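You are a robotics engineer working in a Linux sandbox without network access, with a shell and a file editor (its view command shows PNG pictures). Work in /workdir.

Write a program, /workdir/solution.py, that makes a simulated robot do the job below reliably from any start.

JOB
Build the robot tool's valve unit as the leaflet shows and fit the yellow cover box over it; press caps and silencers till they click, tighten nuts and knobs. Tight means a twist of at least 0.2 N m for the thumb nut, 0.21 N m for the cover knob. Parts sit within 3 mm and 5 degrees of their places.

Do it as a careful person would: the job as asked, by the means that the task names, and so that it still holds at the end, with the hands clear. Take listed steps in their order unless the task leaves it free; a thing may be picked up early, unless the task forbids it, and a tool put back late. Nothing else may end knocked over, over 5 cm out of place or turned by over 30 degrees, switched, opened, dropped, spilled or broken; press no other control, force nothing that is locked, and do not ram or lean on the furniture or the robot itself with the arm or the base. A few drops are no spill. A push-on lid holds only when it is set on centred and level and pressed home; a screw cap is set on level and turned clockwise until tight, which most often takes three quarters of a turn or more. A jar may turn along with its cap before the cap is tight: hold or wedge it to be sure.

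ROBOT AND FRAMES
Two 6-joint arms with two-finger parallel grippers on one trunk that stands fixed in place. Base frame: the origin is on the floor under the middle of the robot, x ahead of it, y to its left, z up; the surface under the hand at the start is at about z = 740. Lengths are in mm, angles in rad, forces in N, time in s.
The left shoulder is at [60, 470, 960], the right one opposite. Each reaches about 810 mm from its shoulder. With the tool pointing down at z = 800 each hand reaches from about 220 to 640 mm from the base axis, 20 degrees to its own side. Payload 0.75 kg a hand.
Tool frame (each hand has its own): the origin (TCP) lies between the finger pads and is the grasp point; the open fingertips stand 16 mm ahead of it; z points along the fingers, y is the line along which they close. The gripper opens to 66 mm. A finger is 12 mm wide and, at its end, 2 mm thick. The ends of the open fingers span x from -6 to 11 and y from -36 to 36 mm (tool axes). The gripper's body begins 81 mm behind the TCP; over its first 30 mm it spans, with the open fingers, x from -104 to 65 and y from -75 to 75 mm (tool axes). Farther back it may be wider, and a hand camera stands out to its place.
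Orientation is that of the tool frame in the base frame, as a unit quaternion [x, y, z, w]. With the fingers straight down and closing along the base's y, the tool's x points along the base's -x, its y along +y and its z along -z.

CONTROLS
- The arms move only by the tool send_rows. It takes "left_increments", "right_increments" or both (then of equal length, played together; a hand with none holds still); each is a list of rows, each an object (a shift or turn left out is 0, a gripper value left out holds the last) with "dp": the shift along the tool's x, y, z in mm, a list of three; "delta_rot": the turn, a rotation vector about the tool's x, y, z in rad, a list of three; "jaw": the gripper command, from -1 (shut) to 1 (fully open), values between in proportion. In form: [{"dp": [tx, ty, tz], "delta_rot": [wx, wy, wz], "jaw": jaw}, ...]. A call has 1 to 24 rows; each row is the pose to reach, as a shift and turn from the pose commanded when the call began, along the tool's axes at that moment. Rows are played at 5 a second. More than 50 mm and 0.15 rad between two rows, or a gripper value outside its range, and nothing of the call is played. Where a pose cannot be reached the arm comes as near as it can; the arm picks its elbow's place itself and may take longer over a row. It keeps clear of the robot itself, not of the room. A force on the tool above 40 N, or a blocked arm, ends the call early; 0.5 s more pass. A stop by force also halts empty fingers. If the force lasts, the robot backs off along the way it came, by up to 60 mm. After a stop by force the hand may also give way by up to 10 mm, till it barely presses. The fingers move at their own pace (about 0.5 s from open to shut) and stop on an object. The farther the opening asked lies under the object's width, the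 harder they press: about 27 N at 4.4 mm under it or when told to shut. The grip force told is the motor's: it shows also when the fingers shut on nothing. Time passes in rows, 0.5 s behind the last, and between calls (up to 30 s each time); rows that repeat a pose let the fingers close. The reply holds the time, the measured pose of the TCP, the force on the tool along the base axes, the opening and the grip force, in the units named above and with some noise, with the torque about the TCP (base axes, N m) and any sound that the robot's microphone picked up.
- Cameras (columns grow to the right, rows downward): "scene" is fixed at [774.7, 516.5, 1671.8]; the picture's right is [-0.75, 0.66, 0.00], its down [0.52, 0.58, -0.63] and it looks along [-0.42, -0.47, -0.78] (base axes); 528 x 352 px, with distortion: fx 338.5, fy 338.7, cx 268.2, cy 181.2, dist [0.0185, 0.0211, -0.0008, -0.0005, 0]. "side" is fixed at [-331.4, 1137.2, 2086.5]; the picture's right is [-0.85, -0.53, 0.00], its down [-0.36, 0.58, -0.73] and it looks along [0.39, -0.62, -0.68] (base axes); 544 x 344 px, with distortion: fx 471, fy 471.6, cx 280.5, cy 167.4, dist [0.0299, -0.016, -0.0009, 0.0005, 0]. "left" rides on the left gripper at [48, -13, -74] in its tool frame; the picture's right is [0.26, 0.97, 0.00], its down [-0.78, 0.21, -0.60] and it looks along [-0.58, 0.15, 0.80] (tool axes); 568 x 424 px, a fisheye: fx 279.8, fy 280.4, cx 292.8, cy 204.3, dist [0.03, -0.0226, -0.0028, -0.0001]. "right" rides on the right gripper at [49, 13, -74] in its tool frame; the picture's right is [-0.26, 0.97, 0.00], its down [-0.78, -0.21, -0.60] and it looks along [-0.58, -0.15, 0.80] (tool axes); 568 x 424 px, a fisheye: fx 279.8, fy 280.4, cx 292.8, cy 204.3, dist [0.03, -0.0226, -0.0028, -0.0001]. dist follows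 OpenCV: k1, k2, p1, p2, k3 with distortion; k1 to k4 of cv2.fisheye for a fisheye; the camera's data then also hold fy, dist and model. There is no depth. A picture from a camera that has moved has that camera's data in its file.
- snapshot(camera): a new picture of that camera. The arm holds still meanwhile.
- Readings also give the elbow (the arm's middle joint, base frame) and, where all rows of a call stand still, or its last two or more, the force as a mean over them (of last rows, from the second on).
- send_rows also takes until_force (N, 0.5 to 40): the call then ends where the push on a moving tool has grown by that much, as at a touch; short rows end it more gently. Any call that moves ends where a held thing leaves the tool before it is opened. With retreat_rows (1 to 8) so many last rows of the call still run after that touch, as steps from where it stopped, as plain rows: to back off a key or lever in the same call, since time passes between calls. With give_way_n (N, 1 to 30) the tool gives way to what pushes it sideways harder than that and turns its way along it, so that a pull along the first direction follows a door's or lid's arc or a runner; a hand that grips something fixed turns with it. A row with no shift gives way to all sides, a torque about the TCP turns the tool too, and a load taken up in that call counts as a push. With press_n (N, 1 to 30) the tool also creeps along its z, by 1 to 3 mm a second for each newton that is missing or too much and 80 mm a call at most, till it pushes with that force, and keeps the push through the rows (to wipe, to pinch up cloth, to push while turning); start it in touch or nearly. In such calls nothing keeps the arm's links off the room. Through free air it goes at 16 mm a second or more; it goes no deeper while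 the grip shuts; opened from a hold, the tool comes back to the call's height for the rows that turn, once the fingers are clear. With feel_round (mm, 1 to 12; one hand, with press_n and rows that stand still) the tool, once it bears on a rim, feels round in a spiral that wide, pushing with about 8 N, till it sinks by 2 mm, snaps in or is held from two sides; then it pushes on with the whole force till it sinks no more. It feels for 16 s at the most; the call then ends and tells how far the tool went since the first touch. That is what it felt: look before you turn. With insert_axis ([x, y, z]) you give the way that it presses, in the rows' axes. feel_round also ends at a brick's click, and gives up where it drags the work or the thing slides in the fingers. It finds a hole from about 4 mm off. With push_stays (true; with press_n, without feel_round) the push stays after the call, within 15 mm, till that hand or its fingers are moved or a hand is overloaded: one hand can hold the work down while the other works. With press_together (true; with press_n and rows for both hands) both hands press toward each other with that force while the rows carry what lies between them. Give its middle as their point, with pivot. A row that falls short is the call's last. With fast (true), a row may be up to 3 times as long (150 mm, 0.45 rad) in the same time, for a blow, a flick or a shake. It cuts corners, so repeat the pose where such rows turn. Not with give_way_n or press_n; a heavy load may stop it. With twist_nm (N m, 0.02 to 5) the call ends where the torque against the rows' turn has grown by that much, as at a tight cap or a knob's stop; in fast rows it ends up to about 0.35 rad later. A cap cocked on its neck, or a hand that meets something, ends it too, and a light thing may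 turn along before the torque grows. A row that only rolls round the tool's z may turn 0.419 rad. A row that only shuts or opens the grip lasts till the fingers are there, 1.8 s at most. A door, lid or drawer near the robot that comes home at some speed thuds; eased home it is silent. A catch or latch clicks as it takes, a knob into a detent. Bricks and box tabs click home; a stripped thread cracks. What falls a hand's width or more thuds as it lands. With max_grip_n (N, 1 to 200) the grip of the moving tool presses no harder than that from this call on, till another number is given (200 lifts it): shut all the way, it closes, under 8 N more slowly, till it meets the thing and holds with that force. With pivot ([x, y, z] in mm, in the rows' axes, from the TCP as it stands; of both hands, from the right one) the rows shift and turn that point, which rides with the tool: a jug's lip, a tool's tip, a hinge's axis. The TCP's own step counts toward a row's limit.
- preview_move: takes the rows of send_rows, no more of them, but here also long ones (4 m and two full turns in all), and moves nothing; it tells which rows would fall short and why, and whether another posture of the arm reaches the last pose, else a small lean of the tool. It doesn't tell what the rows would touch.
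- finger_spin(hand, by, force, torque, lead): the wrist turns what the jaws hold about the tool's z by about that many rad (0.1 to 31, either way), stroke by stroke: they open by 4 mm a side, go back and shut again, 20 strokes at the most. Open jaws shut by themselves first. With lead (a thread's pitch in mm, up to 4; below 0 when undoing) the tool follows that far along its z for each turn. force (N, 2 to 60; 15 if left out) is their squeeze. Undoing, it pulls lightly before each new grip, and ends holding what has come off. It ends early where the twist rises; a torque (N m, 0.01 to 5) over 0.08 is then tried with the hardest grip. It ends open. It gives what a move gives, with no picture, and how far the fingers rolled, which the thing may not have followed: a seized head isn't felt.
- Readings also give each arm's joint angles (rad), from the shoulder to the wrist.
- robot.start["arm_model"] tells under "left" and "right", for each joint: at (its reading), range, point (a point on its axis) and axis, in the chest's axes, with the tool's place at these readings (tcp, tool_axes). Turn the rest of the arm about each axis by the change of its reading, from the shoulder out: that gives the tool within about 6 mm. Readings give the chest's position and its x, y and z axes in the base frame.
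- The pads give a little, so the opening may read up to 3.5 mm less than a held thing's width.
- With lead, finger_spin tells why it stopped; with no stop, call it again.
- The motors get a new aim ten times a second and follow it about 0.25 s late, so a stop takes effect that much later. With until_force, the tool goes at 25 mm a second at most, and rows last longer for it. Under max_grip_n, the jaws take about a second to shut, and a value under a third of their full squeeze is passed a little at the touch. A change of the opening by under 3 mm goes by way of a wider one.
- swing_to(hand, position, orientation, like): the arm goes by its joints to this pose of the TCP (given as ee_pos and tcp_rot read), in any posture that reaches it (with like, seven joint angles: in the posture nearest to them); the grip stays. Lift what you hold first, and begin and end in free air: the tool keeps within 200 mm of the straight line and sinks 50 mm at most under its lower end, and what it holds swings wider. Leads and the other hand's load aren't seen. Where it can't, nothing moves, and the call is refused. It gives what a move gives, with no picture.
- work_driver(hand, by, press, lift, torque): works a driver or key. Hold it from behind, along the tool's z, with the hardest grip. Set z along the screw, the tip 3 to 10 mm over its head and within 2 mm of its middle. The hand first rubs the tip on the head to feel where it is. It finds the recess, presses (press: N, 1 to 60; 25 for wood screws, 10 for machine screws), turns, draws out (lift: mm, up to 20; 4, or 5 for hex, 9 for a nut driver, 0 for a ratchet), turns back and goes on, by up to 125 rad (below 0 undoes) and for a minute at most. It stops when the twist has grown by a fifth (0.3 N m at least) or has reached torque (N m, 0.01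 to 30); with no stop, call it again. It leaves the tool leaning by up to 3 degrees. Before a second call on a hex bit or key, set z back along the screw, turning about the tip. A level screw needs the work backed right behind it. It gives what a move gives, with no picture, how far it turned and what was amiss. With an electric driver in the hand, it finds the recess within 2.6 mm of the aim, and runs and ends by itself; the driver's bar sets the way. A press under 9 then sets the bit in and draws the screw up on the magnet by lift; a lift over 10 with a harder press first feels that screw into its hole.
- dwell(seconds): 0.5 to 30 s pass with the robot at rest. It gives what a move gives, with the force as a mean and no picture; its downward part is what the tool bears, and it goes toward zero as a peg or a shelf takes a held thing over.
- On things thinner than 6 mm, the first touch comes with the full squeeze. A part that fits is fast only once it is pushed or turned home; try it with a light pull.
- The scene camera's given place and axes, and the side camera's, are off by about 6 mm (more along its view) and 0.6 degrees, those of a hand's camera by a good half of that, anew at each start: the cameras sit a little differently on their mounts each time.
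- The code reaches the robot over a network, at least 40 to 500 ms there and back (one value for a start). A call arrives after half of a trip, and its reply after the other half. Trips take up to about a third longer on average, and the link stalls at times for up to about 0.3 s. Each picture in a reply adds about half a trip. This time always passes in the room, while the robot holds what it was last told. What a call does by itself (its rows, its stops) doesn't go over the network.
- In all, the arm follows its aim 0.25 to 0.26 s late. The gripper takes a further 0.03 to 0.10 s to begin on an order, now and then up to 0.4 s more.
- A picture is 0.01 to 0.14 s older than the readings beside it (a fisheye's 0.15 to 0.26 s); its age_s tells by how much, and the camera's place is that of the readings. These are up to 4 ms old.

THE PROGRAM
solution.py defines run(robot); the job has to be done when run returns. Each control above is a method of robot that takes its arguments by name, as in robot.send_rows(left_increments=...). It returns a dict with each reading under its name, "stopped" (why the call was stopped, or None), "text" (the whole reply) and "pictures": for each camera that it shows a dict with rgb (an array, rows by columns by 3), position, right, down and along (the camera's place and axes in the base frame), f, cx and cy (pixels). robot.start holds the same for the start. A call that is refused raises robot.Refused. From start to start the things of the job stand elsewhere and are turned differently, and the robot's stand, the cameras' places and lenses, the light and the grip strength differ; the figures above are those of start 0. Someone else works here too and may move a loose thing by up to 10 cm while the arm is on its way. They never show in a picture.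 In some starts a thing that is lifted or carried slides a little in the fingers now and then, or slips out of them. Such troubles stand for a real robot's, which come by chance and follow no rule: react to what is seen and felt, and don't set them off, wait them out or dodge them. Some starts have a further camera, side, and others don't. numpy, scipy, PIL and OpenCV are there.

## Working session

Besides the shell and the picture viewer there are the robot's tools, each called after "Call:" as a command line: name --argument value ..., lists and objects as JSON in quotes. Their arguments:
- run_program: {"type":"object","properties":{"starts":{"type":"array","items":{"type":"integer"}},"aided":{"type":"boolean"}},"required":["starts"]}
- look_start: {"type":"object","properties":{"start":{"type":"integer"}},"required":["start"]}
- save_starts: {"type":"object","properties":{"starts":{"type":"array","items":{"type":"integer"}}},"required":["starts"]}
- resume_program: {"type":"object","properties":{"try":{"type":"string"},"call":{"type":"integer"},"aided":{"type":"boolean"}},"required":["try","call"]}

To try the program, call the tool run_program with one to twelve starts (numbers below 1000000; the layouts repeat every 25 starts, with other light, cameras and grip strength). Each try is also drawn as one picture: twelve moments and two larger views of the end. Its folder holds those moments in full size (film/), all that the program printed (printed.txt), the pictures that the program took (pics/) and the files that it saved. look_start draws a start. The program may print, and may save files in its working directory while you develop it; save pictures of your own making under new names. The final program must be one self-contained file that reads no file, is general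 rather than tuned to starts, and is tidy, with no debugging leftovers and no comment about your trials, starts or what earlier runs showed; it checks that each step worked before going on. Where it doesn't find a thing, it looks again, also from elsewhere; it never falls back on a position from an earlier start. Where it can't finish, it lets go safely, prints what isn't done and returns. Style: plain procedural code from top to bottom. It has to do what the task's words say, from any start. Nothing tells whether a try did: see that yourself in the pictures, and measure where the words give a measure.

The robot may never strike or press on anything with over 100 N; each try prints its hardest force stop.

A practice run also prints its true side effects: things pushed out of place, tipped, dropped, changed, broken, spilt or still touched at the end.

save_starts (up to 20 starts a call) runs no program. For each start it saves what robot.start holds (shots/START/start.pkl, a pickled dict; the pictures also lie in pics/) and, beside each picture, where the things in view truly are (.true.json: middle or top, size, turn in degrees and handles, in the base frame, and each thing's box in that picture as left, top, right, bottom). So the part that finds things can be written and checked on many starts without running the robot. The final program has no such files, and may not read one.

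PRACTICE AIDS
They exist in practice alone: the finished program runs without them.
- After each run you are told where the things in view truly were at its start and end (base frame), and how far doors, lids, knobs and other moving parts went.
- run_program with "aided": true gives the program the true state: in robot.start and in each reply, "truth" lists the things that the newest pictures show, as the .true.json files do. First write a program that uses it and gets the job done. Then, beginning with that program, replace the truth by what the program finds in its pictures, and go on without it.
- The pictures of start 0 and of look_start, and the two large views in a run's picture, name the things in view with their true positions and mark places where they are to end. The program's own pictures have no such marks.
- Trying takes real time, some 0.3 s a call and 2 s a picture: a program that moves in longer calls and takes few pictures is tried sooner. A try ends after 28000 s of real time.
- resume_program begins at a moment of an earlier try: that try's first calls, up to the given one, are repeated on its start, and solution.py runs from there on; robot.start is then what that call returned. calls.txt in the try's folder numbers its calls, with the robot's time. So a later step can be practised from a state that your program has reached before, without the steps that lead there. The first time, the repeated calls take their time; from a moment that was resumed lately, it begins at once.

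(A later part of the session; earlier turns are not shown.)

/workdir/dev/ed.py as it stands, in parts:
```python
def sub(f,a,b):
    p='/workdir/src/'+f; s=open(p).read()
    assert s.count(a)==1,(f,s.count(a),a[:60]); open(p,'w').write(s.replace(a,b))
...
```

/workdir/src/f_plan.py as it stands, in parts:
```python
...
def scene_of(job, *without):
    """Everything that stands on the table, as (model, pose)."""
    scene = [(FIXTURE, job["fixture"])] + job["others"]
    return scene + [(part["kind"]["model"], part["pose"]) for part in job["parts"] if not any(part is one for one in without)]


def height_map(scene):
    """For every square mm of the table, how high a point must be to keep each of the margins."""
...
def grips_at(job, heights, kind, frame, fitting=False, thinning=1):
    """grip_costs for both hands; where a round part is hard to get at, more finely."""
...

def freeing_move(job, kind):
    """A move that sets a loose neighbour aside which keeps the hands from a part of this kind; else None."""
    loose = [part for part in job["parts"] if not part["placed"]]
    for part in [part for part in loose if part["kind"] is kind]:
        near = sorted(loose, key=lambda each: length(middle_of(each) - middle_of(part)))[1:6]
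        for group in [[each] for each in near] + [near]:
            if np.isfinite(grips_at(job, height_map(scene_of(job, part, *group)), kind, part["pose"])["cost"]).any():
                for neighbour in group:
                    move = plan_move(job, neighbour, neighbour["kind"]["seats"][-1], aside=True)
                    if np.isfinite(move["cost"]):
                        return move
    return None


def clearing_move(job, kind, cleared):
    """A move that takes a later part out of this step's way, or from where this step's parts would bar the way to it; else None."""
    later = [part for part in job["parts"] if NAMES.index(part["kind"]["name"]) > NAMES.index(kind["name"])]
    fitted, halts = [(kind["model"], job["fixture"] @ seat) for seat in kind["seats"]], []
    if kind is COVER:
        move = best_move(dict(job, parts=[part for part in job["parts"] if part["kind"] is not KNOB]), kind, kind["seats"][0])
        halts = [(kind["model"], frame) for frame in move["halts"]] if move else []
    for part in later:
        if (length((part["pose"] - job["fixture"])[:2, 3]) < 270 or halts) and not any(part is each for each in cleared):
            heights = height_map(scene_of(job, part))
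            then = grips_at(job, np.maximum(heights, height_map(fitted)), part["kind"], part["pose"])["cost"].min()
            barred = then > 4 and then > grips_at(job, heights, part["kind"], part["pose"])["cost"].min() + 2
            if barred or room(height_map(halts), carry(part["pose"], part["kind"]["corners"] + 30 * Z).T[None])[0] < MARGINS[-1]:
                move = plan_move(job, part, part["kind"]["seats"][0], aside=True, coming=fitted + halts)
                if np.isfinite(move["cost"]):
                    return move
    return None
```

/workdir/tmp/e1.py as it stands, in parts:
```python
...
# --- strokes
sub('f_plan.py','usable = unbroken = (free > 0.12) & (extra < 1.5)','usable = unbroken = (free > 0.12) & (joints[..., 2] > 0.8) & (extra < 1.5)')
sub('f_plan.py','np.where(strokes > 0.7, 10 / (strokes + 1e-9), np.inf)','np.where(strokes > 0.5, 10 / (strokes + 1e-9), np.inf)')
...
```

```bash
cd /workdir; cat src/b_things.py; cat dev/ed.py; cat dev/dry.py
```

```text
def fingers(width):
    """The two fingers in the tool frame, at an opening."""
    model = []
    for side in (1, -1):
        corners = [(-1.8, 0.3, 16), (8.2, 0.3, 16), (-1.8, 2.1, 16), (8.2, 2.1, 16),
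                   (19.9, 4.4, -42), (19.9, 27, -42), (-27.4, 7.3, -57), (-27.4, 24, -57)]
        near, far = side * (width / 2 + 4), side * (width / 2 + 26)
        model += [solid([(x, side * (y + width / 2), z) for x, y, z in corners], BLACK, creased=False),
                  lathe([(12, near), (12, far)], BLACK, (20, 0, -53), -X * np.pi / 2, sides=10, edged=False),
                  box((-29, 26), (near, far), (-85, -55), BLACK, edged=False)]
    return model


def hand_points(opening):
    """Points all over the hand in the tool frame; its body is taken a little larger than it is."""
    tips = fingers(opening)[::3]
    body = [box((-34, 32), (-79, 79), (-104, -77), BLACK), box((-38, 38), (-40, 40), (-235, -104), BLACK),
            box((-108, -38), (-38, 38), (-150, -101), BLACK), box((32, 67), (-28, 28), (-102, -72), BLACK),
            box((-31, 34), (-opening / 2 - 29, opening / 2 + 29), (-77, -42), BLACK)]
    return np.concatenate([piece["points"] for piece in tips] + [skin(tips, 4.5)["points"], skin(body, 8)["points"]]
                          + [piece["points"][::3] for piece in body])


def fixture_model():
    """The base with the manifold, from the middle of its foot; the hoses are on the -x side."""
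    model = [box((-102.1, 101.8), (-134.5, 134.5), (1, 11.3), NAVY),
             box((-53.8, 83.5), (-109.3, 109.3), (11.3, 28.4), METAL),
             box((-35.4, 66.1), (-86.7, 86.7), (28.4, DECK), BLUE)]
    for side in (1, -1):
        model += [hole(3.75, (x, side * y, DECK)) for x in (-16.6, 15.4) for y in (16, 48)]
        model += [hole(4.3, (50.3, side * 32, DECK)),
                  lathe([(2.9, DECK), (2.9, 91.4), (1.9, 92.4)], METAL, (-16.6, side * 76, 0), sides=10),
                  lathe([(3.8, 28.4), (3.8, 126.8), (2.8, 127.8)], METAL, (42.4, side * 95, 0), sides=10)]
        model += [lathe([(5.2, 11.3), (5.2, 13.6)], WHITE, (x, side * 126.4, 0), sides=10) for x in (-91.7, 92.9)]
    for y in (-24, 0, 24):
        model += [lathe([(3.7, -89), (3.7, -50)], RED, (0, y, 38.6), Y * np.pi / 2, sides=8),
                  lathe([(5, -50), (5, -35.4)], BRASS, (0, y, 38.6), Y * np.pi / 2, sides=6, edged=False)]
    return model


def block_model(paint):
    body = [box((-26.5, 26.5), (-10.65, 10.65), (8.7, 35.5), paint)]
    return body + [lathe([(2, 0), (3, 1.5), (3, 8.7)], BRASS, (x, 0, 0), sides=10) for x in (-16, 16)]


def valve_model():
    return (block_model(METAL) + [box((-26.5, -20.9), (y - 0.04, y + 0.04), (12.6, 31.8), BLACK, mark=True) for y in (-10.65, 10.65)]
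            + [box((-26.54, -26.46), (-10.65, 10.65), (12.6, 31.8), BLACK, mark=True), hole(4, (-26.8, 0, 22), BLUE, Y * np.pi / 2),
               lathe([(4.3, 35.5), (4.3, 66.7), (2.9, 68.1)], METAL, (STEM, 0, 0), sides=16)])


def knob_model():
    flanks = ((-17, 14.2), (-6, 15.5), (6, 15.5), (17, 14.2))
    rim = [(r * np.cos((lobe + a) * DEG), r * np.sin((lobe + a) * DEG), z)
           for lobe in range(0, 360, 72) for a, r in flanks for z in (7, 18.4)]
    return [solid(rim, BLACK), lathe([(7, 0), (7, 7)], BLACK, edged=False), hole(4.2, (0, 0, 18.4)), hole(4.2, (0, 0, 0))]


def cover_model():
    model = [rounded((-74.6, 74.6), (-114.7, 114.7), (0, 108.4), 4, YELLOW),
             box((-74.65, -74.55), (-41.5, 41.5), (0, 39.5), OTHER, mark=True),
             box((-60.6, -43.3), (-39.7, 39.7), (108.38, 108.42), BLACK, mark=True),
             lathe([(5.45, -42), (5.45, 42)], BLACK, (0, 0, 142.5), X * np.pi / 2, sides=10)]
    for side in (1, -1):
        model += [hole(5.2, (30.3, side * 95, 108.4)), lathe([(5.45, 108.4), (5.45, 134.5)], BLACK, (0, side * 50, 0), sides=10)]
    return model


DECK, STEM = 48.0, 13.2
FIXTURE = fixture_model()
RACK = ([box((-40.4, 40.4), (-131, 131), (0, 11.8), WHITE)] + [hole(4, (0, y, 11.8)) for y in (-70, -110)]
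        + [hole(3.4, (x, y, 11.8)) for x in (-16, 16) for y in (-29.8, 14.3, 58.4, 102.5)])
BAR_REST = [box((-19, 19), (y - 6, y + 6), (-12, 0.5), METAL) for y in (-51, 51)] + [box((-9, 9), (-45, 45), (-12, -9), WHITE)]
LEAFLET = [solid([(x, y, z) for y in (-210, 210) for x, z in ((0, 0), (138, 283), (240, 0))], WHITE)]
UNEXPLORED = [box((-260, 520), (-700, 700), (0, 152), OTHER),
              solid([(x, y, z) for y in (-350, 310) for x, z in ((215, 0), (353, 290), (540, 290), (540, 0))], OTHER)]
UPPER_LIMB, LOWER_LIMB = [box((-55, 115), (-55, 55), (0, 350), OTHER)], [box((-55, 55), (-55, 55), (-40, 345), OTHER)]
WHOLE_HAND = [box((-50, 75), (-85, 85), (-240, 20), OTHER), box((-115, -50), (-45, 45), (-160, -90), OTHER)]
ROBOT_BASE = ([box((-200, 180), (-690, 690), (770, 830), BLACK)]
              + [lathe([(95, 830), (60, 1000)], BLACK, (60, y, 0), sides=8) for y in (-470, 470)])

PAD, SCREW_PAD, HANDLE_PAD, FINGERTIP = np.array([(3.0, 0, 11), (0, 0, 11), (2, 0, 3), (4, 0, 14)])
TILTS = (0, 8, 16, 24, 30, 35, 40, 45, 50, 55, 60, 65, 75, 90, 105, 120, 130, 135, 140, 150, 160, 180)


def grips(points, width, yaws=(0,), cost=0.0, most=65, pad=PAD, roll=(0, 0, 0), fits=True):
    """Ways to hold a part: the pads' middle on one of the points, the best first, at all tilts about the closing line.

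    roll turns them all (a rotation vector in degrees). A grip that fits will do for the seat; the others only move the part about.
    """
    tilts = sorted({sign * tilt for tilt in TILTS for sign in (1, -1) if tilt <= most})
    return [dict(tool=pose(point, np.radians(roll)) @ tool_pose((0, 0, 0), yaw * DEG, tilt * DEG) @ pose(-pad),
                 width=width, cost=cost + 0.5 * rank, fits=fits)
            for rank, point in enumerate(points) for yaw in yaws for tilt in tilts]


def overturned_grips(height, width, yaws=(0,)):
    """Grips from the side and from below, which turn a part back that lies upside down."""
    return [grip for grip in grips([(0, 0, height)], width, yaws, 0.5, 180, fits=False) if grip["tool"][2, 2] > -0.3]


def askew_grips(height, width):
    """Grips with the closing line aslant or by the very fingertips, for a round part that no plain grip gets at."""
    return [grip for higher, pad, rolls in ((0, PAD, (-22, -12, 12, 22)), (1, FINGERTIP, (-22, -12, 0, 12, 22))) for roll in rolls
            for grip in grips([(0, 0, height + higher)], width, cost=1 + 2 * higher, most=50, pad=pad, roll=roll * X, fits=False)]


def handle_grips():
    """Grips on the cover's handle, from all sides from which the open hand clears the box."""
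    planes = cover_model()[0]["planes"]
    every = [grip for roll in range(-42, 43, 14) for grip in grips([(0, 0, 142.5)], 11, (90, 270), pad=HANDLE_PAD, roll=roll * Y)]
    return [grip for grip in every if (carry(grip["tool"], hand_points(27)) @ planes[:, :3].T + planes[:, 3]).max(1).min() > 4]


def kind(name, model, alike, holds, seats, entry, fixing="set", falls=(), tumbles=(), raised=0, weight=0, thread=None):
    """A kind of part.

    alike: how often it looks the same in a full turn. entry: how far above its seat it first touches.
    falls: the turns, in degrees, by which it may lie fallen over; tumbles: further ones after a drop.
    raised: the height of its own stand. weight: in N, where it is enough to bend the arm.
    thread: how deep it screws down, and its pitch.
    """
    corners = np.concatenate([piece["corners"] for piece in model])
    lying = [shifted(fallen, Z * (0.3 - carry(fallen, corners)[:, 2].min())) for fallen in (pose(turn=turn * DEG) for turn in (*falls, *tumbles))]
    return dict(name=name, model=model, turns=turns_round(alike),
                round=alike > 2, grips=holds, seats=[pose(seat) for seat in seats], entry=entry, fixing=fixing,
                approach=1.1 * entry + 22, weight=weight, thread=thread,
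                rests=[pose(Z * raised)] * (raised > 0) + [np.eye(4)] + lying[:len(falls)], lying=lying,
                corners=corners, middle=(corners.min(0) + corners.max(0)) / 2,
                skin=skin(model, np.ptp(corners, axis=0).max() ** 0.7 / 3.6))


VALVE_TOP = DECK + 28
STEMS = [(STEM - 0.6, y) for y in (48, 16, -48)]
SILENCER = kind(
    "silencer",
    [lathe([(2.2, 0), (3.4, 2), (3.4, 10.5)], BRASS, sides=12), lathe([(8.85, 10.5), (8.85, 14.8)], BRASS),
     lathe([(7.7, 14.8), (6.9, 36), (5.9, 37)], ORANGE)],
    24, grips([(0, 0, 24), (0, 0, 29)], 15, most=120) + overturned_grips(21, 15)
    + grips([(0, 0, 18.5)], 37, (0, 180), 3, 0, roll=90 * X, fits=False),
    [(50.3, y, DECK - 10) for y in (32, -32)], 10, "click", [95 * Y], [180 * Y])
VALVE = kind(
    "valve", valve_model(),
    1, grips([(0, 0, 30), (-12, 0, 30), (12, 0, 30)], 22, (0, 180)) + grips([(0, 0, 27), (0, 0, 31)], 54, (90, 270), 0.2, 120)
    + grips([(STEM, 0, 54)], 8.6, range(0, 360, 30), 2, fits=False) + overturned_grips(22, 54, (90, 270)) + overturned_grips(22, 22, (0, 180))
    + [grip for roll in (90, -90) for grip in grips([(-3, 0, 22)], 27, (0, 180), 1.5, roll=roll * X, fits=False)],
    [(-0.6, y, DECK - 8) for y in (48, 16, -48)], 8, falls=[90 * X, -90 * X, 70 * X, -70 * X], tumbles=[turn * Y for turn in (90, -90, 46, -46, -138)])
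BLOCK = kind(
    "blanking block", block_model(GREEN),
    2, grips([(0, 0, 30), (-12, 0, 30), (12, 0, 30)], 22) + grips([(0, 0, 27), (0, 0, 31)], 54, (90,), 0.2, 120)
    + overturned_grips(20, 54, (90,)) + overturned_grips(22, 22)
    + [grip for roll in (90, -90) for grip in grips([(0, 0, 22)], 27, (0, 180), 1.5, roll=roll * X, fits=False)],
    [(-0.6, -16, DECK - 8)], 8, falls=[90 * X], tumbles=[90 * Y, 46 * Y, 180 * Y])
BAR = kind(
    "clamp bar", [box((-8.85, 8.85), (-85.6, 85.6), (0.8, 8), BLACK)] + [hole(3.55, (0, y, 8)) for y in (-76, 76)],
    2, grips([(0, y, 7) for y in (0, -16, 16)], 18, (90,), most=45), [(-16.6, 0, VALVE_TOP)], 92.4 - VALVE_TOP, raised=12)
NUT = kind(
    "thumb nut",
    [lathe([(12.3, 5), (12.1, 15)], BRASS, sides=24), lathe([(6, 0), (6, 5)], BRASS, edged=False),
     hole(3.2, (0, 0, 15)), hole(3.2, (0, 0, 0))],
    24, grips([(0, 0, 9), (0, 0, 11)], 26, pad=SCREW_PAD) + askew_grips(11, 26) + overturned_grips(6.5, 26),
    [(-16.6, y, VALVE_TOP + 8) for y in (76, -76)], 92.4 - VALVE_TOP - 8, "screw", tumbles=[90 * Y, 45 * Y, 180 * Y], thread=(6.1, 1.0))
COIL = kind(
    "coil",
    [lathe([(12.8, 0), (12.8, 24)], BLACK, sides=24), lathe([(12.9, 7.4), (12.9, 16)], MIRROR, sides=24),
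     hole(4.65, (0, 0, 24)), hole(4.65, (0, 0, 0))],
    24, grips([(0, 0, 15), (0, 0, 19)], 26, most=120) + grips([(0, 0, 12)], 24, (0, 180), 2, 0, roll=90 * X, fits=False),
    [(x, y, VALVE_TOP) for x, y in STEMS], 32, falls=[90 * Y])
CAP = kind(
    "cap", [lathe([(8.7, 0), (8.7, 10.5), (6.9, 12)], RED), hole(4.6, (0, 0, 0), BORE)],
    24, grips([(0, 0, 8), (0, 0, 10)], 18) + overturned_grips(3.5, 18),
    [(x, y, VALVE_TOP + 24) for x, y in STEMS], 8, "click", tumbles=[90 * Y, 180 * Y])
COVER = kind(
    "cover", cover_model(), 1, handle_grips(), [(11.7, 0, 12)], 116, weight=5)
KNOB = kind(
    "knob", knob_model(),
    5, grips([(0, 0, 10.5), (0, 0, 13)], 29, pad=SCREW_PAD) + askew_grips(14, 29) + overturned_grips(9, 29),
    [(42.4, y, 120.5) for y in (95, -95)], 7.3, "screw", tumbles=[90 * Y, 44 * Y, 180 * Y], thread=(7.6, 1.25))
STEPS = (SILENCER, VALVE, BLOCK, BAR, NUT, COIL, CAP, COVER, KNOB)
NAMES = [each["name"] for each in STEPS]
def sub(f,a,b):
    p='/workdir/src/'+f; s=open(p).read()
    assert s.count(a)==1,(f,s.count(a),a[:60]); open(p,'w').write(s.replace(a,b))
def func(f,name,new):
    import re
    p='/workdir/src/'+f; s=open(p).read()
    m=re.search(r'^def %s\(.*?(?=^\n\n\S|\Z)'%name,s,re.S|re.M); assert m,name
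    open(p,'w').write(s[:m.start()]+new.strip('\n')+'\n'+s[m.end():])
import sys,os,pickle,time,numpy as np
sys.path.insert(0,'/workdir'); os.chdir('/workdir/tmp')
import solution as S
from solution import *
ONLY=os.environ.get('ONLY'); out=[]
def play(job,arm,path,opening=None,push=None,**o):
    s=S.slack(arm,np.array(path)).min()
    if s<-0.02: out.append('OOR%.2f:%s'%(s,sys._getframe(1).f_code.co_name))
    j=S.joints_for(arm,np.array(path))
    if arm['held'] and arm['held']['kind'] is COVER:
        t=max(angle_between((p@arm['held']['in_hand'])[:3,2],Z) for p in path)/DEG
        if t>8: out.append('swing%.0f'%t)
        job['elbow']=min(job.get('elbow',9),j[:,2].min())
    arm['joints']=arm['command']=np.clip(j[-1],JOINT_LOW,JOINT_HIGH)
    if opening is not None: arm['opening']=arm['width']=opening
    return dict(short=False,stopped=None,text='snap')
def set_fingers(job,arm,o): arm['opening']=o; arm['width']=o or job['mv']['width']
def sight_held(job,view,arm): arm['held']['pose']=tool_of(arm)@arm['held']['in_hand']
def trace_move(m):
    m['arm']['_']=0; JOB['mv']=m; p=m['part']; g=m['grip']
    out.append('| %s%s %s%.0f>%.0f%s(%.1f)'%(p['kind']['name'][-4:],'L' if p['pose'][2,2]<.9 else '',m['arm']['hand'][0],angle_between((p['pose']@g)[:3,2],-Z)/DEG,angle_between((m['seat']@g)[:3,2],-Z)/DEG,('s%.0f'%(m['stroke']/DEG) if m['stroke'] else '') if m['final'] else '@%d,%d'%tuple(m['seat'][:2,3]),m['cost']))
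def say(*a):
    if 'no route' in str(a[0]): out.append('NOROUTE:'+sys._getframe(2).f_code.co_name)
def screw_down(job,part): part['tight']=True
for k,v in dict(play=play,set_fingers=set_fingers,sight_held=sight_held,trace_move=trace_move,say=say,screw_down=screw_down,look=lambda *a:None,sight_part=lambda *a:True,fixture_shift=lambda *a:np.eye(4),sits_right=lambda *a:True,start_thread=lambda *a:True,push_in=lambda j,*a:j.update(clicked=True) or True,checkpoint=lambda j:0).items(): setattr(S,k,v)
def load(s):
    global JOB
    JOB=job=unstrip(pickle.load(open(f'found_{s}.pkl','rb')))
    for h in HANDS: job[h].update(parked=True,joints=joints_for(job[h],PARKED[h]),held=None,width=66,opening=66)
    job['clicked']=True; return job
if __name__=='__main__':
  for s in map(int,sys.argv[1:]):
    job=load(s); t0=time.time(); out.clear()
    for k in STEPS:
        if ONLY and not any(o in k['name'] for o in ONLY.split(',')):
            for p,seat in zip([p for p in job['parts'] if p['kind'] is k],k['seats']):
                if STEPS.index(k)<max(i for i,q in enumerate(STEPS) if any(o in q['name'] for o in ONLY.split(','))): p.update(pose=job['fixture']@seat,placed=True)
            continue
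        if not ONLY or k is COVER:
            S.clear_way(job,k)
        for seat in k['seats']:
            if not S.install(job,k,seat): out.append('FAILED '+k['name'])
    txt=' '.join(out).split('| ')
    if not ONLY: txt=[t for t in txt if any(c in t for c in('@','NO','OOR','FAIL','swing')) or t and float(t.split('(')[1].split(')')[0])>5]
    print(s,job['fixture'][:2,3].round(),'| '.join(txt),'elbow %.2f'%job.get('elbow',0),'%.0fs'%(time.time()-t0),flush=True)
```

```bash
cd /workdir; cat src/i_handle.py src/j_run.py
```

```text
# ------------------------------------------------------------------ seeing from close by

def fit_part(job, view, part, prior, reach, frame):
    around = [own_fingers(job, view)] + scene_of(job, part)
    found = fit_roughly(view, part["kind"]["model"], frame, around, part["kind"]["middle"], prior, reach)
    say("   fit", part["kind"]["name"], "%.2f" % found["share"], found["count"], gaps(inverse(prior["frame"]) @ found["pose"] @ inverse(frame) @ prior["frame"]) / UNITS, np.sqrt(np.diag(found["doubt"])) / UNITS)  # DEV
    trace_fit(view, part["kind"]["model"], found["pose"], around)  # DEV
    return found


def sight_part(job, view, part):
    """Measures a loose part anew; returns whether it is there."""
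    kind, prior = part["kind"], resting_leeway(part, 6, 1.2, 6 * DEG)
    starts = [part["pose"] @ spin(Z, turn * DEG) for turn in ((0, 18, -18, 36) if kind is KNOB else (0,))]
    found = max((fit_part(job, view, part, prior, reach, start) for start in starts for reach in (6, 24)), key=lambda each: each["share"])
    say("   fit", kind["name"], "%.2f" % found["share"], "best")  # DEV
    expect(job, view, scene_of(job, part))
    backing = support([view], kind["model"], found["pose"])
    say("   support %.2f" % (backing["total"] / (backing["area"] + 1)), backing["area"])  # DEV
    if found["share"] < 0.28 or backing["total"] < 0.3 * backing["area"]:
        return False
    part["pose"] = found["pose"]
    return True


def sight_held(job, view, arm):
    """Measures how a part sits in the hand, in a picture of either hand's camera."""
    part, own = arm["held"], view["hand"] == arm["hand"]
    tool = own_fingers(job, view)[1] if own else tool_of(arm)
    prior = leeway(tool @ pose(PAD), (1.0, 0.7, 1.2) if own else 3, np.array([1.2, 3, 1.2]) * DEG)
    found = fit_part(job, view, part, prior, 12, tool @ part["as_taken"])
    if found["share"] < 0.6 or found["strayed"] > 4:
        prior = leeway(tool @ pose(PAD), (5, 1.0, 5) if own else 6, np.array([2, 12, 2]) * DEG)
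        slid = fit_part(job, view, part, prior, 36, tool @ part["as_taken"])
        if slid["share"] > found["share"] + 0.05:
            found, part["as_taken"] = slid, inverse(tool) @ slid["pose"]
    if found["share"] > 0.4:
        part["in_hand"] = inverse(tool) @ found["pose"]
    part["pose"] = tool @ part["in_hand"]


def fixture_shift(job, view):
    """By what this very picture shows the fixture to be off."""
    around = [own_fingers(job, view)] + scene_of(job)[1:]
    prior = leeway(pose(view["pose"][:3, 3]), 2.5, 0.3 * DEG)
    found = fit_roughly(view, FIXTURE, job["fixture"], around, (0, 0, DECK), prior, 12)
    say("   fixture", "%.2f" % found["share"], found["count"], gaps(inverse(prior["frame"]) @ found["pose"] @ inverse(job["fixture"]) @ prior["frame"]) / UNITS, np.sqrt(np.diag(found["doubt"])) / UNITS)  # DEV
    trace_fit(view, FIXTURE, found["pose"], around)  # DEV
    return found["pose"] @ inverse(job["fixture"]) if found["share"] > 0.45 and found["count"] > 60 else np.eye(4)


def sits_right(job, view, part):
    """Whether a part that was let go is in its place; where it is not, notes its pose."""
    shift = fixture_shift(job, view)
    seat = shift @ part["pose"]
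    prior = leeway(pose(carry(seat, part["kind"]["middle"])), 4, 5 * DEG)
    found = fit_part(job, view, part, prior, 24, seat)
    off = gaps(inverse(prior["frame"]) @ found["pose"] @ inverse(seat) @ prior["frame"])
    sure = np.maximum(abs(off) - np.sqrt(np.diag(found["doubt"])), 0)
    if found["share"] > 0.45 and length(sure[:3]) < 2.5 and length(sure[3:5] if part["kind"]["round"] else sure[3:]) < 4 * DEG:
        return True
    part["pose"] = inverse(shift) @ found["pose"]
    return False


# ------------------------------------------------------------------ taking a part

def come_down(job, arm, goal, height, tolerance, opening=None):
    """Down to a height above a pose, again and again till it is right above it."""
    end = shifted(goal, Z * height)
    for _ in range(5):
        top = shifted(end, Z * max((tool_of(arm) - end)[2, 3], 4))
        play(job, arm, straight(tool_of(arm), top, 10) + [top] * 2 + straight(top, end, 10), opening)
        if length((tool_of(arm) - end)[:2, 3]) < tolerance and abs((tool_of(arm) - end)[2, 3]) < 2:
            break


def lower(job, arm, goal, pace, push):
    """Straight down from right above the goal, to end there with a push."""
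    path = straight(shifted(goal, Z * (tool_of(arm) - goal)[2, 3]), goal, pace)
    play(job, arm, path + [goal] * 2, push=[0] * len(path) + [push] * 2)


def rise(job, arm, height):
    goal = within_reach(arm, shifted(tool_of(arm), Z * height), 0.01)
    play(job, arm, straight(tool_of(arm), goal, 12))


def let_go(job, arm, opening, height):
    arm["held"] = None
    set_fingers(job, arm, opening)
    rise(job, arm, height)


def forget(job, part):
    job["parts"] = [each for each in job["parts"] if each is not part]


def fitted(job, kind):
    return [part for part in job["parts"] if part["kind"] is kind and part["placed"]]


def viewpoint(arm, kind, frame, tool):
    """The pose above a grip from which the camera sees the whole part."""
    behind = carry(inverse(tool) @ frame, kind["corners"])[:, 0].max()
    hover = shifted(tool, Z * rise_for(kind, frame, tool))
    return within_reach(arm, shifted(hover, (unit(tool[:3, 0] * (1, 1, 0)) + Z) * max(behind - 45, 0)), 0.02)


def pick(job, move):
    """Takes a part; returns whether the hand holds it.

    A part that does not show where it was is struck from the job, unless a search has just confirmed it there: glare can hide it.
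    """
    arm, part = move["arm"], move["part"]
    kind, planned, confirmed = part["kind"], part["pose"], part.pop("confirmed", False)
    if not travel(job, arm, viewpoint(arm, kind, planned, planned @ move["grip"]), OPEN):
        return False
    if not sight_part(job, look(job, arm), part) and not confirmed:
        forget(job, part)
        return False
    own_turn = spin(Z, kind["round"] * turn_of(inverse(planned) @ part["pose"])[2])
    move.update(grip=inverse(own_turn) @ move["grip"], seat=move["seat"] @ own_turn, origin=part["pose"])
    change, tool = gaps(inverse(planned @ own_turn) @ part["pose"]), part["pose"] @ move["grip"]
    if length(change[:3]) > 9 or length(change[3:]) > 12 * DEG or slack(dict(arm, held=part), tool) < -0.005:
        return False
    come_down(job, arm, tool, rise_for(kind, part["pose"], tool) - 14, 1.6, move["opening"])
    play(job, arm, straight(shifted(tool, Z * (tool_of(arm) - tool)[2, 3]), tool, 7))
    if length((tool_of(arm) - tool)[:3, 3]) > 1.8:
        play(job, arm, [tool], push=0)
    off = gaps(pose(-PAD) @ inverse(tool_of(arm)) @ tool @ pose(PAD))
    set_fingers(job, arm, 0)
    if not -4.5 < arm["width"] - move["width"] < 3:
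        let_go(job, arm, move["opening"], 45)
        forget(job, part)
        return False
    in_hand = pose(PAD + off[:3] * (1, 0, 1), Y * off[4]) @ pose(-PAD) @ inverse(move["grip"])
    arm["held"] = part
    part.update(in_hand=in_hand, as_taken=in_hand, width=arm["width"])
    rise(job, arm, 30)
    return True


# ------------------------------------------------------------------ fitting a part

PROBES = ((0, 0), (0, 0), (1.2, 1.2), (-1.2, -1.2), (1.2, -1.2), (-1.2, 1.2))


def height_over(arm, seat):
    return (tool_of(arm) @ arm["held"]["in_hand"] - seat)[2, 3]


def aim_at_seat(job, move, eye):
    """Looks at the held part and the fixture; returns the seat as that picture shows it."""
    view = look(job, eye)
    sight_held(job, view, move["arm"])
    return fixture_shift(job, view) @ move["seat"]


def rub_in(job, arm, seat, goal, radii):
    """Rubs the held part round on what it has stuck on, in a widening spiral, for it to drop in."""
    centre = shifted(goal, Z * ((tool_of(arm) - goal)[2, 3] - 2))
    path = [shifted(turned(centre, Z * 0.4 * DEG * radius * np.sin(1.5 * k), seat[:3, 3]), radius * np.array([np.cos(0.6 * k), np.sin(0.6 * k), 0]))
            for k, radius in enumerate(np.linspace(*radii, 21))]
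    play(job, arm, path + [centre] * 2, push=3)


def push_in(job, arm, seat, goal):
    """Lowers the held part from right above its seat all the way; returns whether it got there, or clicked if it should."""
    kind = arm["held"]["kind"]
    if not job["clicked"]:
        lower(job, arm, shifted(goal, Z * (kind["entry"] - 6) * (kind["entry"] > 12)), 3, 4)
    say("   left", (tool_of(arm) - goal)[:3, 3])  # DEV
    for radii in ((1, 3), (3, 5)):
        if not job["clicked"] and kind["entry"] + 4 > height_over(arm, seat) > kind["entry"] - 3:
            rub_in(job, arm, seat, goal, radii)
            say("   left", (tool_of(arm) - goal)[:3, 3])  # DEV
    if not job["clicked"] and 2 < height_over(arm, seat) < kind["entry"] - 2.5:
        lower(job, arm, goal, 5, 4)
        say("   left", (tool_of(arm) - goal)[:3, 3])  # DEV
    if kind["fixing"] == "set":
        return height_over(arm, seat) < 3
    for force in (12, 22):
        if not job["clicked"] and height_over(arm, seat) < kind["entry"] - 2.5:
            play(job, arm, [goal] * 3, push=force)
            say("   left", (tool_of(arm) - goal)[:3, 3])  # DEV
    play(job, arm, [tool_of(arm)], push=4)
    return job["clicked"]


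def seat_part(job, move):
    """Brings the held part into its seat, aiming anew where it sticks; returns whether it went in."""
    arm, part = move["arm"], move["part"]
    kind, job["clicked"] = part["kind"], False
    for probe in PROBES:
        above = shifted(move["seat"] @ inverse(part["in_hand"]), Z * (kind["entry"] + 11))
        if play(job, arm, straight(tool_of(arm), above, 8))["short"]:
            return False
        seat = aim_at_seat(job, move, arm)
        goal = shifted(seat @ inverse(part["in_hand"]), (*probe, 0))
        if slack(arm, np.array([goal, shifted(goal, Z * kind["entry"])])).min() < 0:
            return False
        come_down(job, arm, goal, kind["entry"] + 2.5, 1.0)
        if start_thread(job, move, seat, goal) if kind["fixing"] == "screw" else push_in(job, arm, seat, goal):
            return True
    return False


# ------------------------------------------------------------------ screwing

TWIST = 0.27  # N m
LAST_STROKES = (1.2, 0.8)  # rad, before and after the first stop; longer ones would roll the fingers off a tight nut


def is_fast(job, arm):
    """Whether what the fingers hold withstands a light pull: the force grows, and the hand hardly rises."""
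    start = tool_of(arm)
    reply = play(job, arm, [shifted(start, Z * 3)] * 3, push=-9)
    pull = -reply[arm["hand"] + "_contact_force"][2]
    say("   pulled up by %.1f" % (tool_of(arm) - start)[2, 3], "with %.0f" % pull)  # DEV
    return arm["width"] > 5 and (bool(reply["stopped"]) or pull - (tool_of(arm) - start)[2, 3] > 6)


def stroke(job, arm, start, axis, angle):
    """Turns the hand clockwise about a screw's axis; returns how far it got and whether the screw withstood it.

    It does where the twist stops the hand, or where the fingers, at their hardest grip, roll along it.
    """
    angles = np.linspace(0, angle, int(angle / 0.12) + 2)
    path = [turned(start, -Z * each, axis) for each in angles]
    off, width = tool_of(arm) - start, arm["width"]
    twisted = "torque grew" in play(job, arm, path[1:], push=3, twist_nm=TWIST)["text"]
    reached = np.argmin([length(turn_of(inverse(step) @ tool_of(arm))) for step in path])
    rolled = length((tool_of(arm) - path[reached] - off)[:2, 3])
    say("   rolled %.1f" % rolled, "narrower %.1f" % (width - arm["width"]), twisted)  # DEV
    return angles[reached], twisted or rolled > 3.3 * max(angle, 1) or arm["width"] < width - 2.5


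def turn_back(job, arm, start, axis, angle):
    angles = np.linspace(angle, 0, int(angle / 0.36) + 2)
    play(job, arm, [shifted(turned(start, -Z * each, axis), Z * 4) for each in angles], fast=True)


def start_thread(job, move, seat, goal):
    """Sets the held part on its post and gives it a first turn; returns whether it has taken the thread."""
    arm, part, axis = move["arm"], move["part"], seat[:3, 3]
    lower(job, arm, shifted(goal, Z * (part["kind"]["entry"] - 3)), 3, 4)
    say("   left", (tool_of(arm) - goal)[:3, 3])  # DEV
    height = height_over(arm, seat)
    start = shifted(seat @ inverse(part["in_hand"]), Z * height)
    arm["held"] = None  # the fingers may roll on a part that is fast
    angle, _ = stroke(job, arm, start, axis, move["stroke"])
    if not is_fast(job, arm):
        arm["held"] = part
        set_fingers(job, arm, 0)
        turn_back(job, arm, shifted(start, Z * 4), axis, angle)
        return False
    part.update(move=dict(move, seat=seat), top=min(height, part["kind"]["entry"]), angle=angle,
                sunk=part["kind"]["thread"][1] * angle / (2 * np.pi), tight=False)
    play(job, arm, [tool_of(arm)], push=0)
    return True


def screw_down(job, part):
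    """Screws a started part on by strokes till it has twice withstood the hand.

    The first nut stops short of that, since one tight nut alone would lever the bar up.
    """
    move, (depth, pitch) = part["move"], part["kind"]["thread"]
    arm, axis, stops, missed = move["arm"], move["seat"][:3, 3], 0, 0
    limit = depth - 0.8 if part["kind"] is NUT and len(fitted(job, NUT)) == 1 else max(part["sunk"], depth) + 1.8
    while stops < 2 and missed < 3 and part["sunk"] < limit - 0.05:
        start = shifted(move["seat"] @ move["grip"], Z * (part["top"] - min(part["sunk"], depth) - 1.5 * missed))
        set_fingers(job, arm, move["release"])
        turn_back(job, arm, start, axis, part["angle"])
        come_down(job, arm, start, 0, 1.5)
        set_fingers(job, arm, 0)
        if abs(arm["width"] - part["width"]) > 3.5:
            part["angle"], missed = 0, missed + 1
            continue
        loose = (min(limit, depth - 0.45) - part["sunk"]) / pitch * 2 * np.pi
        part["angle"], withstood = stroke(job, arm, start, axis, min(move["stroke"], max(loose, LAST_STROKES[stops])))
        early = part["sunk"] < depth - 0.7
        part["sunk"] += max(pitch * part["angle"] / (2 * np.pi), 0.5 if withstood and early else 0.04)
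        stops += withstood and not early
        say("   stroke %.2f" % part["angle"], withstood, "sunk %.1f" % part["sunk"], "height %.1f" % (tool_of(arm) - move["seat"] @ move["grip"])[2, 3])  # DEV
    part["tight"] = stops == 2 or stops == 1 and part["sunk"] > depth + 1


def tighten(job, part):
    """Goes back to a part that sits on its thread and tightens it; returns whether it is tight."""
    move = part["move"]
    if travel(job, move["arm"], shifted(move["seat"] @ move["grip"], Z * 35), move["release"]):
        come_down(job, move["arm"], move["seat"] @ move["grip"], 18, 2)
        part["angle"] = 0
        screw_down(job, part)
        let_go(job, move["arm"], move["release"], 35)
    return part["tight"]


# ------------------------------------------------------------------ the cover

def watch(job, arm):
    """Brings the free hand's camera to where it sees the fixture under the cover; returns whether it got there."""
    eye, middle = job[other_hand(arm["hand"])], carry(job["fixture"], (12, 0, 70))
    goals = np.array([aimed_at(eye, middle, distance, bearing(eye, middle) + yaw * DEG, tilt * DEG, 0.35)
                      for yaw in (0, 15, -15, 30, -30, 50, -50) for tilt in (45, 35, 55) for distance in (340, 380, 300, 430)])
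    goals = goals[slack(eye, goals) > 0.08]
    goals = goals[hand_room(eye, heights_for(job, eye), goals, OPEN) == MARGINS[-1]]
    return any(travel(job, eye, goal, OPEN) for goal in goals[:4])


def seat_cover(job, move):
    """Lowers the cover over the unit as the other hand's camera shows them; returns whether it got there."""
    arm, part = move["arm"], move["part"]
    sight_held(job, look(job, arm), arm)
    eye = job[other_hand(arm["hand"])] if watch(job, arm) else arm
    for probe in PROBES:
        for _ in range(5):
            seat = aim_at_seat(job, move, eye)
            miss = (carry(part["pose"], COVER["corners"]) - carry(seat, COVER["corners"]))[:, :2]
            say("   miss %.1f" % abs(miss).max(), "height %.1f" % height_over(arm, seat))  # DEV
            goal = shifted(seat @ inverse(part["in_hand"]), (*probe, 0))
            settled = height_over(arm, seat) < 30 and abs(miss).max() < 2.5
            come_down(job, arm, goal, 21, 0.7)
            if settled:
                break
        lower(job, arm, goal, 3, 5)
        seat = aim_at_seat(job, move, eye)
        gap = (carry(part["pose"], COVER["corners"]) - carry(seat, COVER["corners"]))[:, 2].max()
        say("   height %.1f" % height_over(arm, seat), "gap %.1f" % gap)  # DEV
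        if gap < 2.2:
            return True
        rise(job, arm, 26 - height_over(arm, seat))
    return False


# ------------------------------------------------------------------ whole moves, and what may go wrong in them

def put(job, move):
    """Sets the held part down where the move ends; returns whether the hand is rid of it."""
    arm, part = move["arm"], move["part"]
    kind, goal = part["kind"], move["seat"] @ inverse(part["in_hand"])
    if not np.isfinite(move["cost"]) or not travel(job, arm, shifted(goal, Z * (kind["approach"] if move["final"] else 26))):
        return False
    if move["final"]:
        part["placed"] = seat_cover(job, move) if kind is COVER else seat_part(job, move)
        if not part["placed"]:
            rise(job, arm, kind["approach"] - height_over(arm, move["seat"]))
            return False
        if kind["fixing"] == "screw":
            screw_down(job, part)
    else:
        sight_held(job, look(job, arm), arm)
        goal = move["seat"] @ inverse(part["in_hand"])
        come_down(job, arm, goal, 5, 3)
        lower(job, arm, goal, 3, 4)
    part.update(pose=move["seat"], uneven=perched(kind, move["seat"]))
    let_go(job, arm, move["release"], rise_for(kind, part["pose"], goal))
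    if move["final"] and kind["fixing"] == "click":
        part["placed"] = job["clicked"]
    if move["final"] and kind["fixing"] == "set":
        eye = job[other_hand(arm["hand"])]
        part["placed"] = sits_right(job, look(job, eye if kind is COVER and not eye["parked"] else arm), part)
    return True


def put_back(job, move):
    """Takes whatever the fingers still hold, however it hangs, back to where it came from, and lowers it till it touches."""
    arm, taken = move["arm"], move["origin"] @ move["grip"]
    move["part"]["width"] = 0
    set_fingers(job, arm, 0)
    move["part"]["width"] = arm["width"]
    if arm["width"] > 3:
        travel(job, arm, within_reach(arm, shifted(taken, Z * 60)))
        play(job, arm, straight(tool_of(arm), shifted(tool_of(arm), Z * (taken - tool_of(arm))[2, 3]), 5), until_force=12)
        arm["held"] = None
        set_fingers(job, arm, move["opening"])


def accept_seated(job, part, seat):
    """Counts a part that is found in its seat as fitted; one that is found on its post is screwed down."""
    kind, place = part["kind"], job["fixture"] @ seat
    off = max(inverse(place) @ part["pose"] @ kind["turns"], key=np.trace)
    askew = angle_between(off[:3, 2], Z) if kind["round"] else length(turn_of(off))
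    if kind["fixing"] != "screw":
        part["placed"] = length(off[:3, 3]) < 2 and askew < 3 * DEG
    elif length(off[:2, 3]) < 2.5 and off[2, 3] < kind["entry"] + 2 and askew < 8 * DEG:
        move = plan_move(job, part, seat, regrips=False)
        part.update(move=move, width=move["width"], top=kind["entry"], sunk=max(kind["entry"] - off[2, 3] - 2, 0),
                    tight=False, placed=np.isfinite(move["cost"]))
        if part["placed"]:
            tighten(job, part)
    if part["placed"]:
        part["pose"] = place


def search(job, kind, seat, place=None):
    """Looks for a missing part round the place where it was last, and then all over the table."""
    say("   LOST", kind["name"], place)  # DEV
    part = None if place is None else find_fallen(job, views_round(job, place, 330), kind, job["fixture"] @ seat)
    for turn in (0.4, -0.3):
        part = part or find_fallen(job, survey_again(job, turn), kind, job["fixture"] @ seat)
    if part:
        part["confirmed"] = place is not None and length(middle_of(part) - place) < 5
        accept_seated(job, part, seat)


def make_move(job, move, seat):
    """Takes a part and sets it down; where it does not go in, it is set aside, and where it is lost, it is looked for."""
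    arm, part = move["arm"], move["part"]
    trace_move(move)  # DEV
    with contextlib.suppress(Slipped):
        if pick(job, move) and not put(job, move):
            say("   set aside")  # DEV
            put(job, plan_move(job, part, seat, aside=True))
    if arm["held"]:
        say("   SLIPPED or stuck")  # DEV
        with contextlib.suppress(Slipped):
            put_back(job, move)
        part["pose"] = tool_of(arm) @ part["in_hand"]
        let_go(job, arm, arm["opening"], 60)
        forget(job, part)
    if not any(each is part for each in job["parts"]):
        search(job, part["kind"], seat, np.append(middle_of(part)[:2], TABLE_Z + part["kind"]["middle"][2]))


def install(job, kind, seat):
    """Brings a part of a kind to a seat, by way of the table where it needs a new grip; returns whether it is fitted."""
    count, looked_again = len(fitted(job, kind)), False
    for _ in range(12):
        move = best_move(job, kind, seat)
        if move:
            make_move(job, move, seat)
        elif not looked_again:
            looked_again = True
            for part in [part for part in job["parts"] if part["kind"] is kind and not part["placed"]]:
                forget(job, part)
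                search(job, kind, seat, middle_of(part))
            if missing(job, kind):
                search(job, kind, seat)
        elif move := freeing_move(job, kind):
            make_move(job, move, move["part"]["kind"]["seats"][-1])
        else:
            return False
        if len(fitted(job, kind)) > count:
            return True
    return False

# ------------------------------------------------------------------ the job

def explore(job):
    """Calibrates the arms and finds everything on the table; returns whether both hands have seen the fixture."""
    views = []
    for hand in HANDS:
        views += calibration_tour(job, job[hand]) + survey_tour(job, job[hand])
    if min(len(job[hand]["sights"]) for hand in HANDS) < 3:
        views += survey_again(job, 0.4)
    if min(len(job[hand]["sights"]) for hand in HANDS) < 3:
        return False
    find_fittings(job, placed_anew(job, views))
    for kinds in FAMILIES:
        find_parts(job, views, kinds)
    for kind in STEPS:
        for _ in range(missing(job, kind)):
            search(job, kind, kind["seats"][0])
    trace_parts(job)  # DEV
    return True


def clear_way(job, kind):
    """Sets later parts aside where this step would leave them out of reach, trying again where a move fails."""
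    cleared = []
    for _ in range(8):
        move = clearing_move(job, kind, cleared)
        if move is None:
            break
        make_move(job, move, move["part"]["kind"]["seats"][0])
        if move["part"]["pose"] is move["seat"]:
            cleared.append(move["part"])


def do_step(job, kind):
    """Fits all parts of a kind; returns whether they are in their seats, and tight if they should be."""
    clear_way(job, kind)
    for seat in kind["seats"][len(fitted(job, kind)):]:
        checkpoint(job)  # DEV
        if not install(job, kind, seat):
            return False
    return kind["fixing"] != "screw" or all(part["tight"] or tighten(job, part) or tighten(job, part) for part in fitted(job, kind))


def run(robot):
    guess = guess_fixture(robot.start["pictures"].values())
    fixture = pose((*guess[:2], TABLE_Z))
    job = dict(robot=robot, fixture_guess=guess, fixture=fixture, parts=[], clicked=False, others=[(ROBOT_BASE, np.eye(4)), (UNEXPLORED, fixture)],
               **{hand: new_arm(robot.start, hand) for hand in HANDS})
    left = list(STEPS)
    try:
        if explore(job):
            while left and do_step(job, left[0]):
                left.pop(0)
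        for hand in HANDS:
            travel(job, job[hand], PARKED[hand], OPEN)
    except robot.Refused as refusal:
        print("The robot refused a move:", refusal)
    print("Not done: " + ", ".join(kind["name"] for kind in left) if left else "The valve unit is built and covered.")
```

```bash
cd /workdir; cp -r src src_v11; python - <<'E'
exec(open('dev/ed.py').read())
sub('f_plan.py','''            heights = height_map(scene_of(job, part))
            then = grips_at(job, np.maximum(heights, height_map(fitted)), part["kind"], part["pose"])["cost"].min()
            barred = then > 4 and then > grips_at(job, heights, part["kind"], part["pose"])["cost"].min() + 2
''','''            then = taking_cost(job, part, scene_of(job, part) + fitted)
            barred = then > 4 and then > taking_cost(job, part, scene_of(job, part)) + 2
''')
sub('f_plan.py','''            if np.isfinite(grips_at(job, height_map(scene_of(job, part, *group)), kind, part["pose"])["cost"]).any():
''','''            if np.isfinite(taking_cost(job, part, scene_of(job, part, *group))):
''')
sub('f_plan.py','''def freeing_move(job, kind):''','''def taking_cost(job, part, scene):
    """What the best grip on a part costs among these things."""
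    kind = part["kind"]
    return (grips_at(job, height_map(scene), kind, part["pose"])["cost"] + [grip["cost"] for grip in kind["grips"]]).min()


def freeing_move(job, kind):''')
E
python dev/build.py; (ONLY=nut,cover,knob python dev/dry.py 8 13 1 6 22 &  ONLY=nut,cover,knob python dev/dry.py 18 19 12 11 9; wait)
```

```text
2214 lines
8 [431. -51.] |  nut l24>24s165(8.8) |  nut r0>0s315(2.5) | knob r27>27@240,0(21.5) | knob l45>45@390,149(20.1) | over r35>35(6.0) | knob l24>24s120(7.4) | knob r0>0s300(2.9) elbow 1.01 13s
18 [444. 104.] |  nut l0>0s315(2.5) |  nut l8>8s135(5.7) | knob l30>30@259,250(9.3) | knob l46>46@260,129(19.8) | over r0>0@280,-50(10.6) | over l30>30(4.7) | knob l0>0s300(2.4) | knob l30>30s90(10.2) elbow 1.08 14s
13 [482. 103.] |  nut l16>16s315(3.6) |  nut r35>35s90(11.0) | knob l40>40@310,229(15.8) | over r0>0@269,-40(11.3) | over l33>33(6.2) | knob l0>0s300(2.3) | knob r45>45s90(12.7) elbow 1.12 9s
19 [432. 100.] |  nut l24>24s315(4.3) |  nut r24>24s105(8.6) | knob l24>24@240,239(10.0) | knob l40>40@239,120(11.9) | over r30>30@270,-170(17.7) | over r0>0@270,-60(10.6) | over l30>30(4.7) | knob l8>8s315(2.4) | knob l30>30s90(10.2) elbow 1.03 15s
1 [436.  97.] |  nut l0>0s315(2.5) |  nut l8>8s135(5.5) | over r0>0@270,-60(10.9) | over l30>30(4.8) | knob r8>8@250,70(8.2) | knob l8>8s315(2.7) | knob r35>35s90(10.5) elbow 1.02 12s
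12 [428. 103.] |  nut l0>0s315(2.5) |  nut l0>0s315(2.5) | knob l8>8@239,240(10.6) | over r0>0@269,-60(10.4) | over l30>30(4.3) | knob l8>8s315(2.5) | knob r35>35s90(10.7) elbow 1.05 12s
6 [433. 102.] |  nut l8>8s285(3.4) |  nut l16>16s165(5.1) | knob l0>0@250,190(8.3) | over r0>0@269,-50(10.5) | over l30>30(4.4) | knob l0>0s315(2.5) | knob r35>35s90(10.5) elbow 1.11 10s
11 [ 431. -201.] |  nut r0>0s285(2.7) |  nut r16>16s330(3.5) | over r8>8(1.2) | knob r0>0s300(2.4) | knob r8>8s315(2.9) elbow 1.03 3s
22 [432. 102.] |  nut l8>8s315(3.1) |  nut r24>24s105(9.5) | knob l24>24@249,240(9.4) | over r16>16@270,-59(14.9) | over l30>30(4.5) | knob l8>8s315(2.5) | knob r35>35s90(10.7) elbow 1.01 10s
9 [ 437. -101.] |  nut r8>8s150(5.3) |  nut r0>0s315(2.3) | over r0>0@320,-380(9.0) | over r21>21(3.5) | knob r30>30s90(9.9) | knob r35>35s105(13.5) elbow 1.11 14s
```

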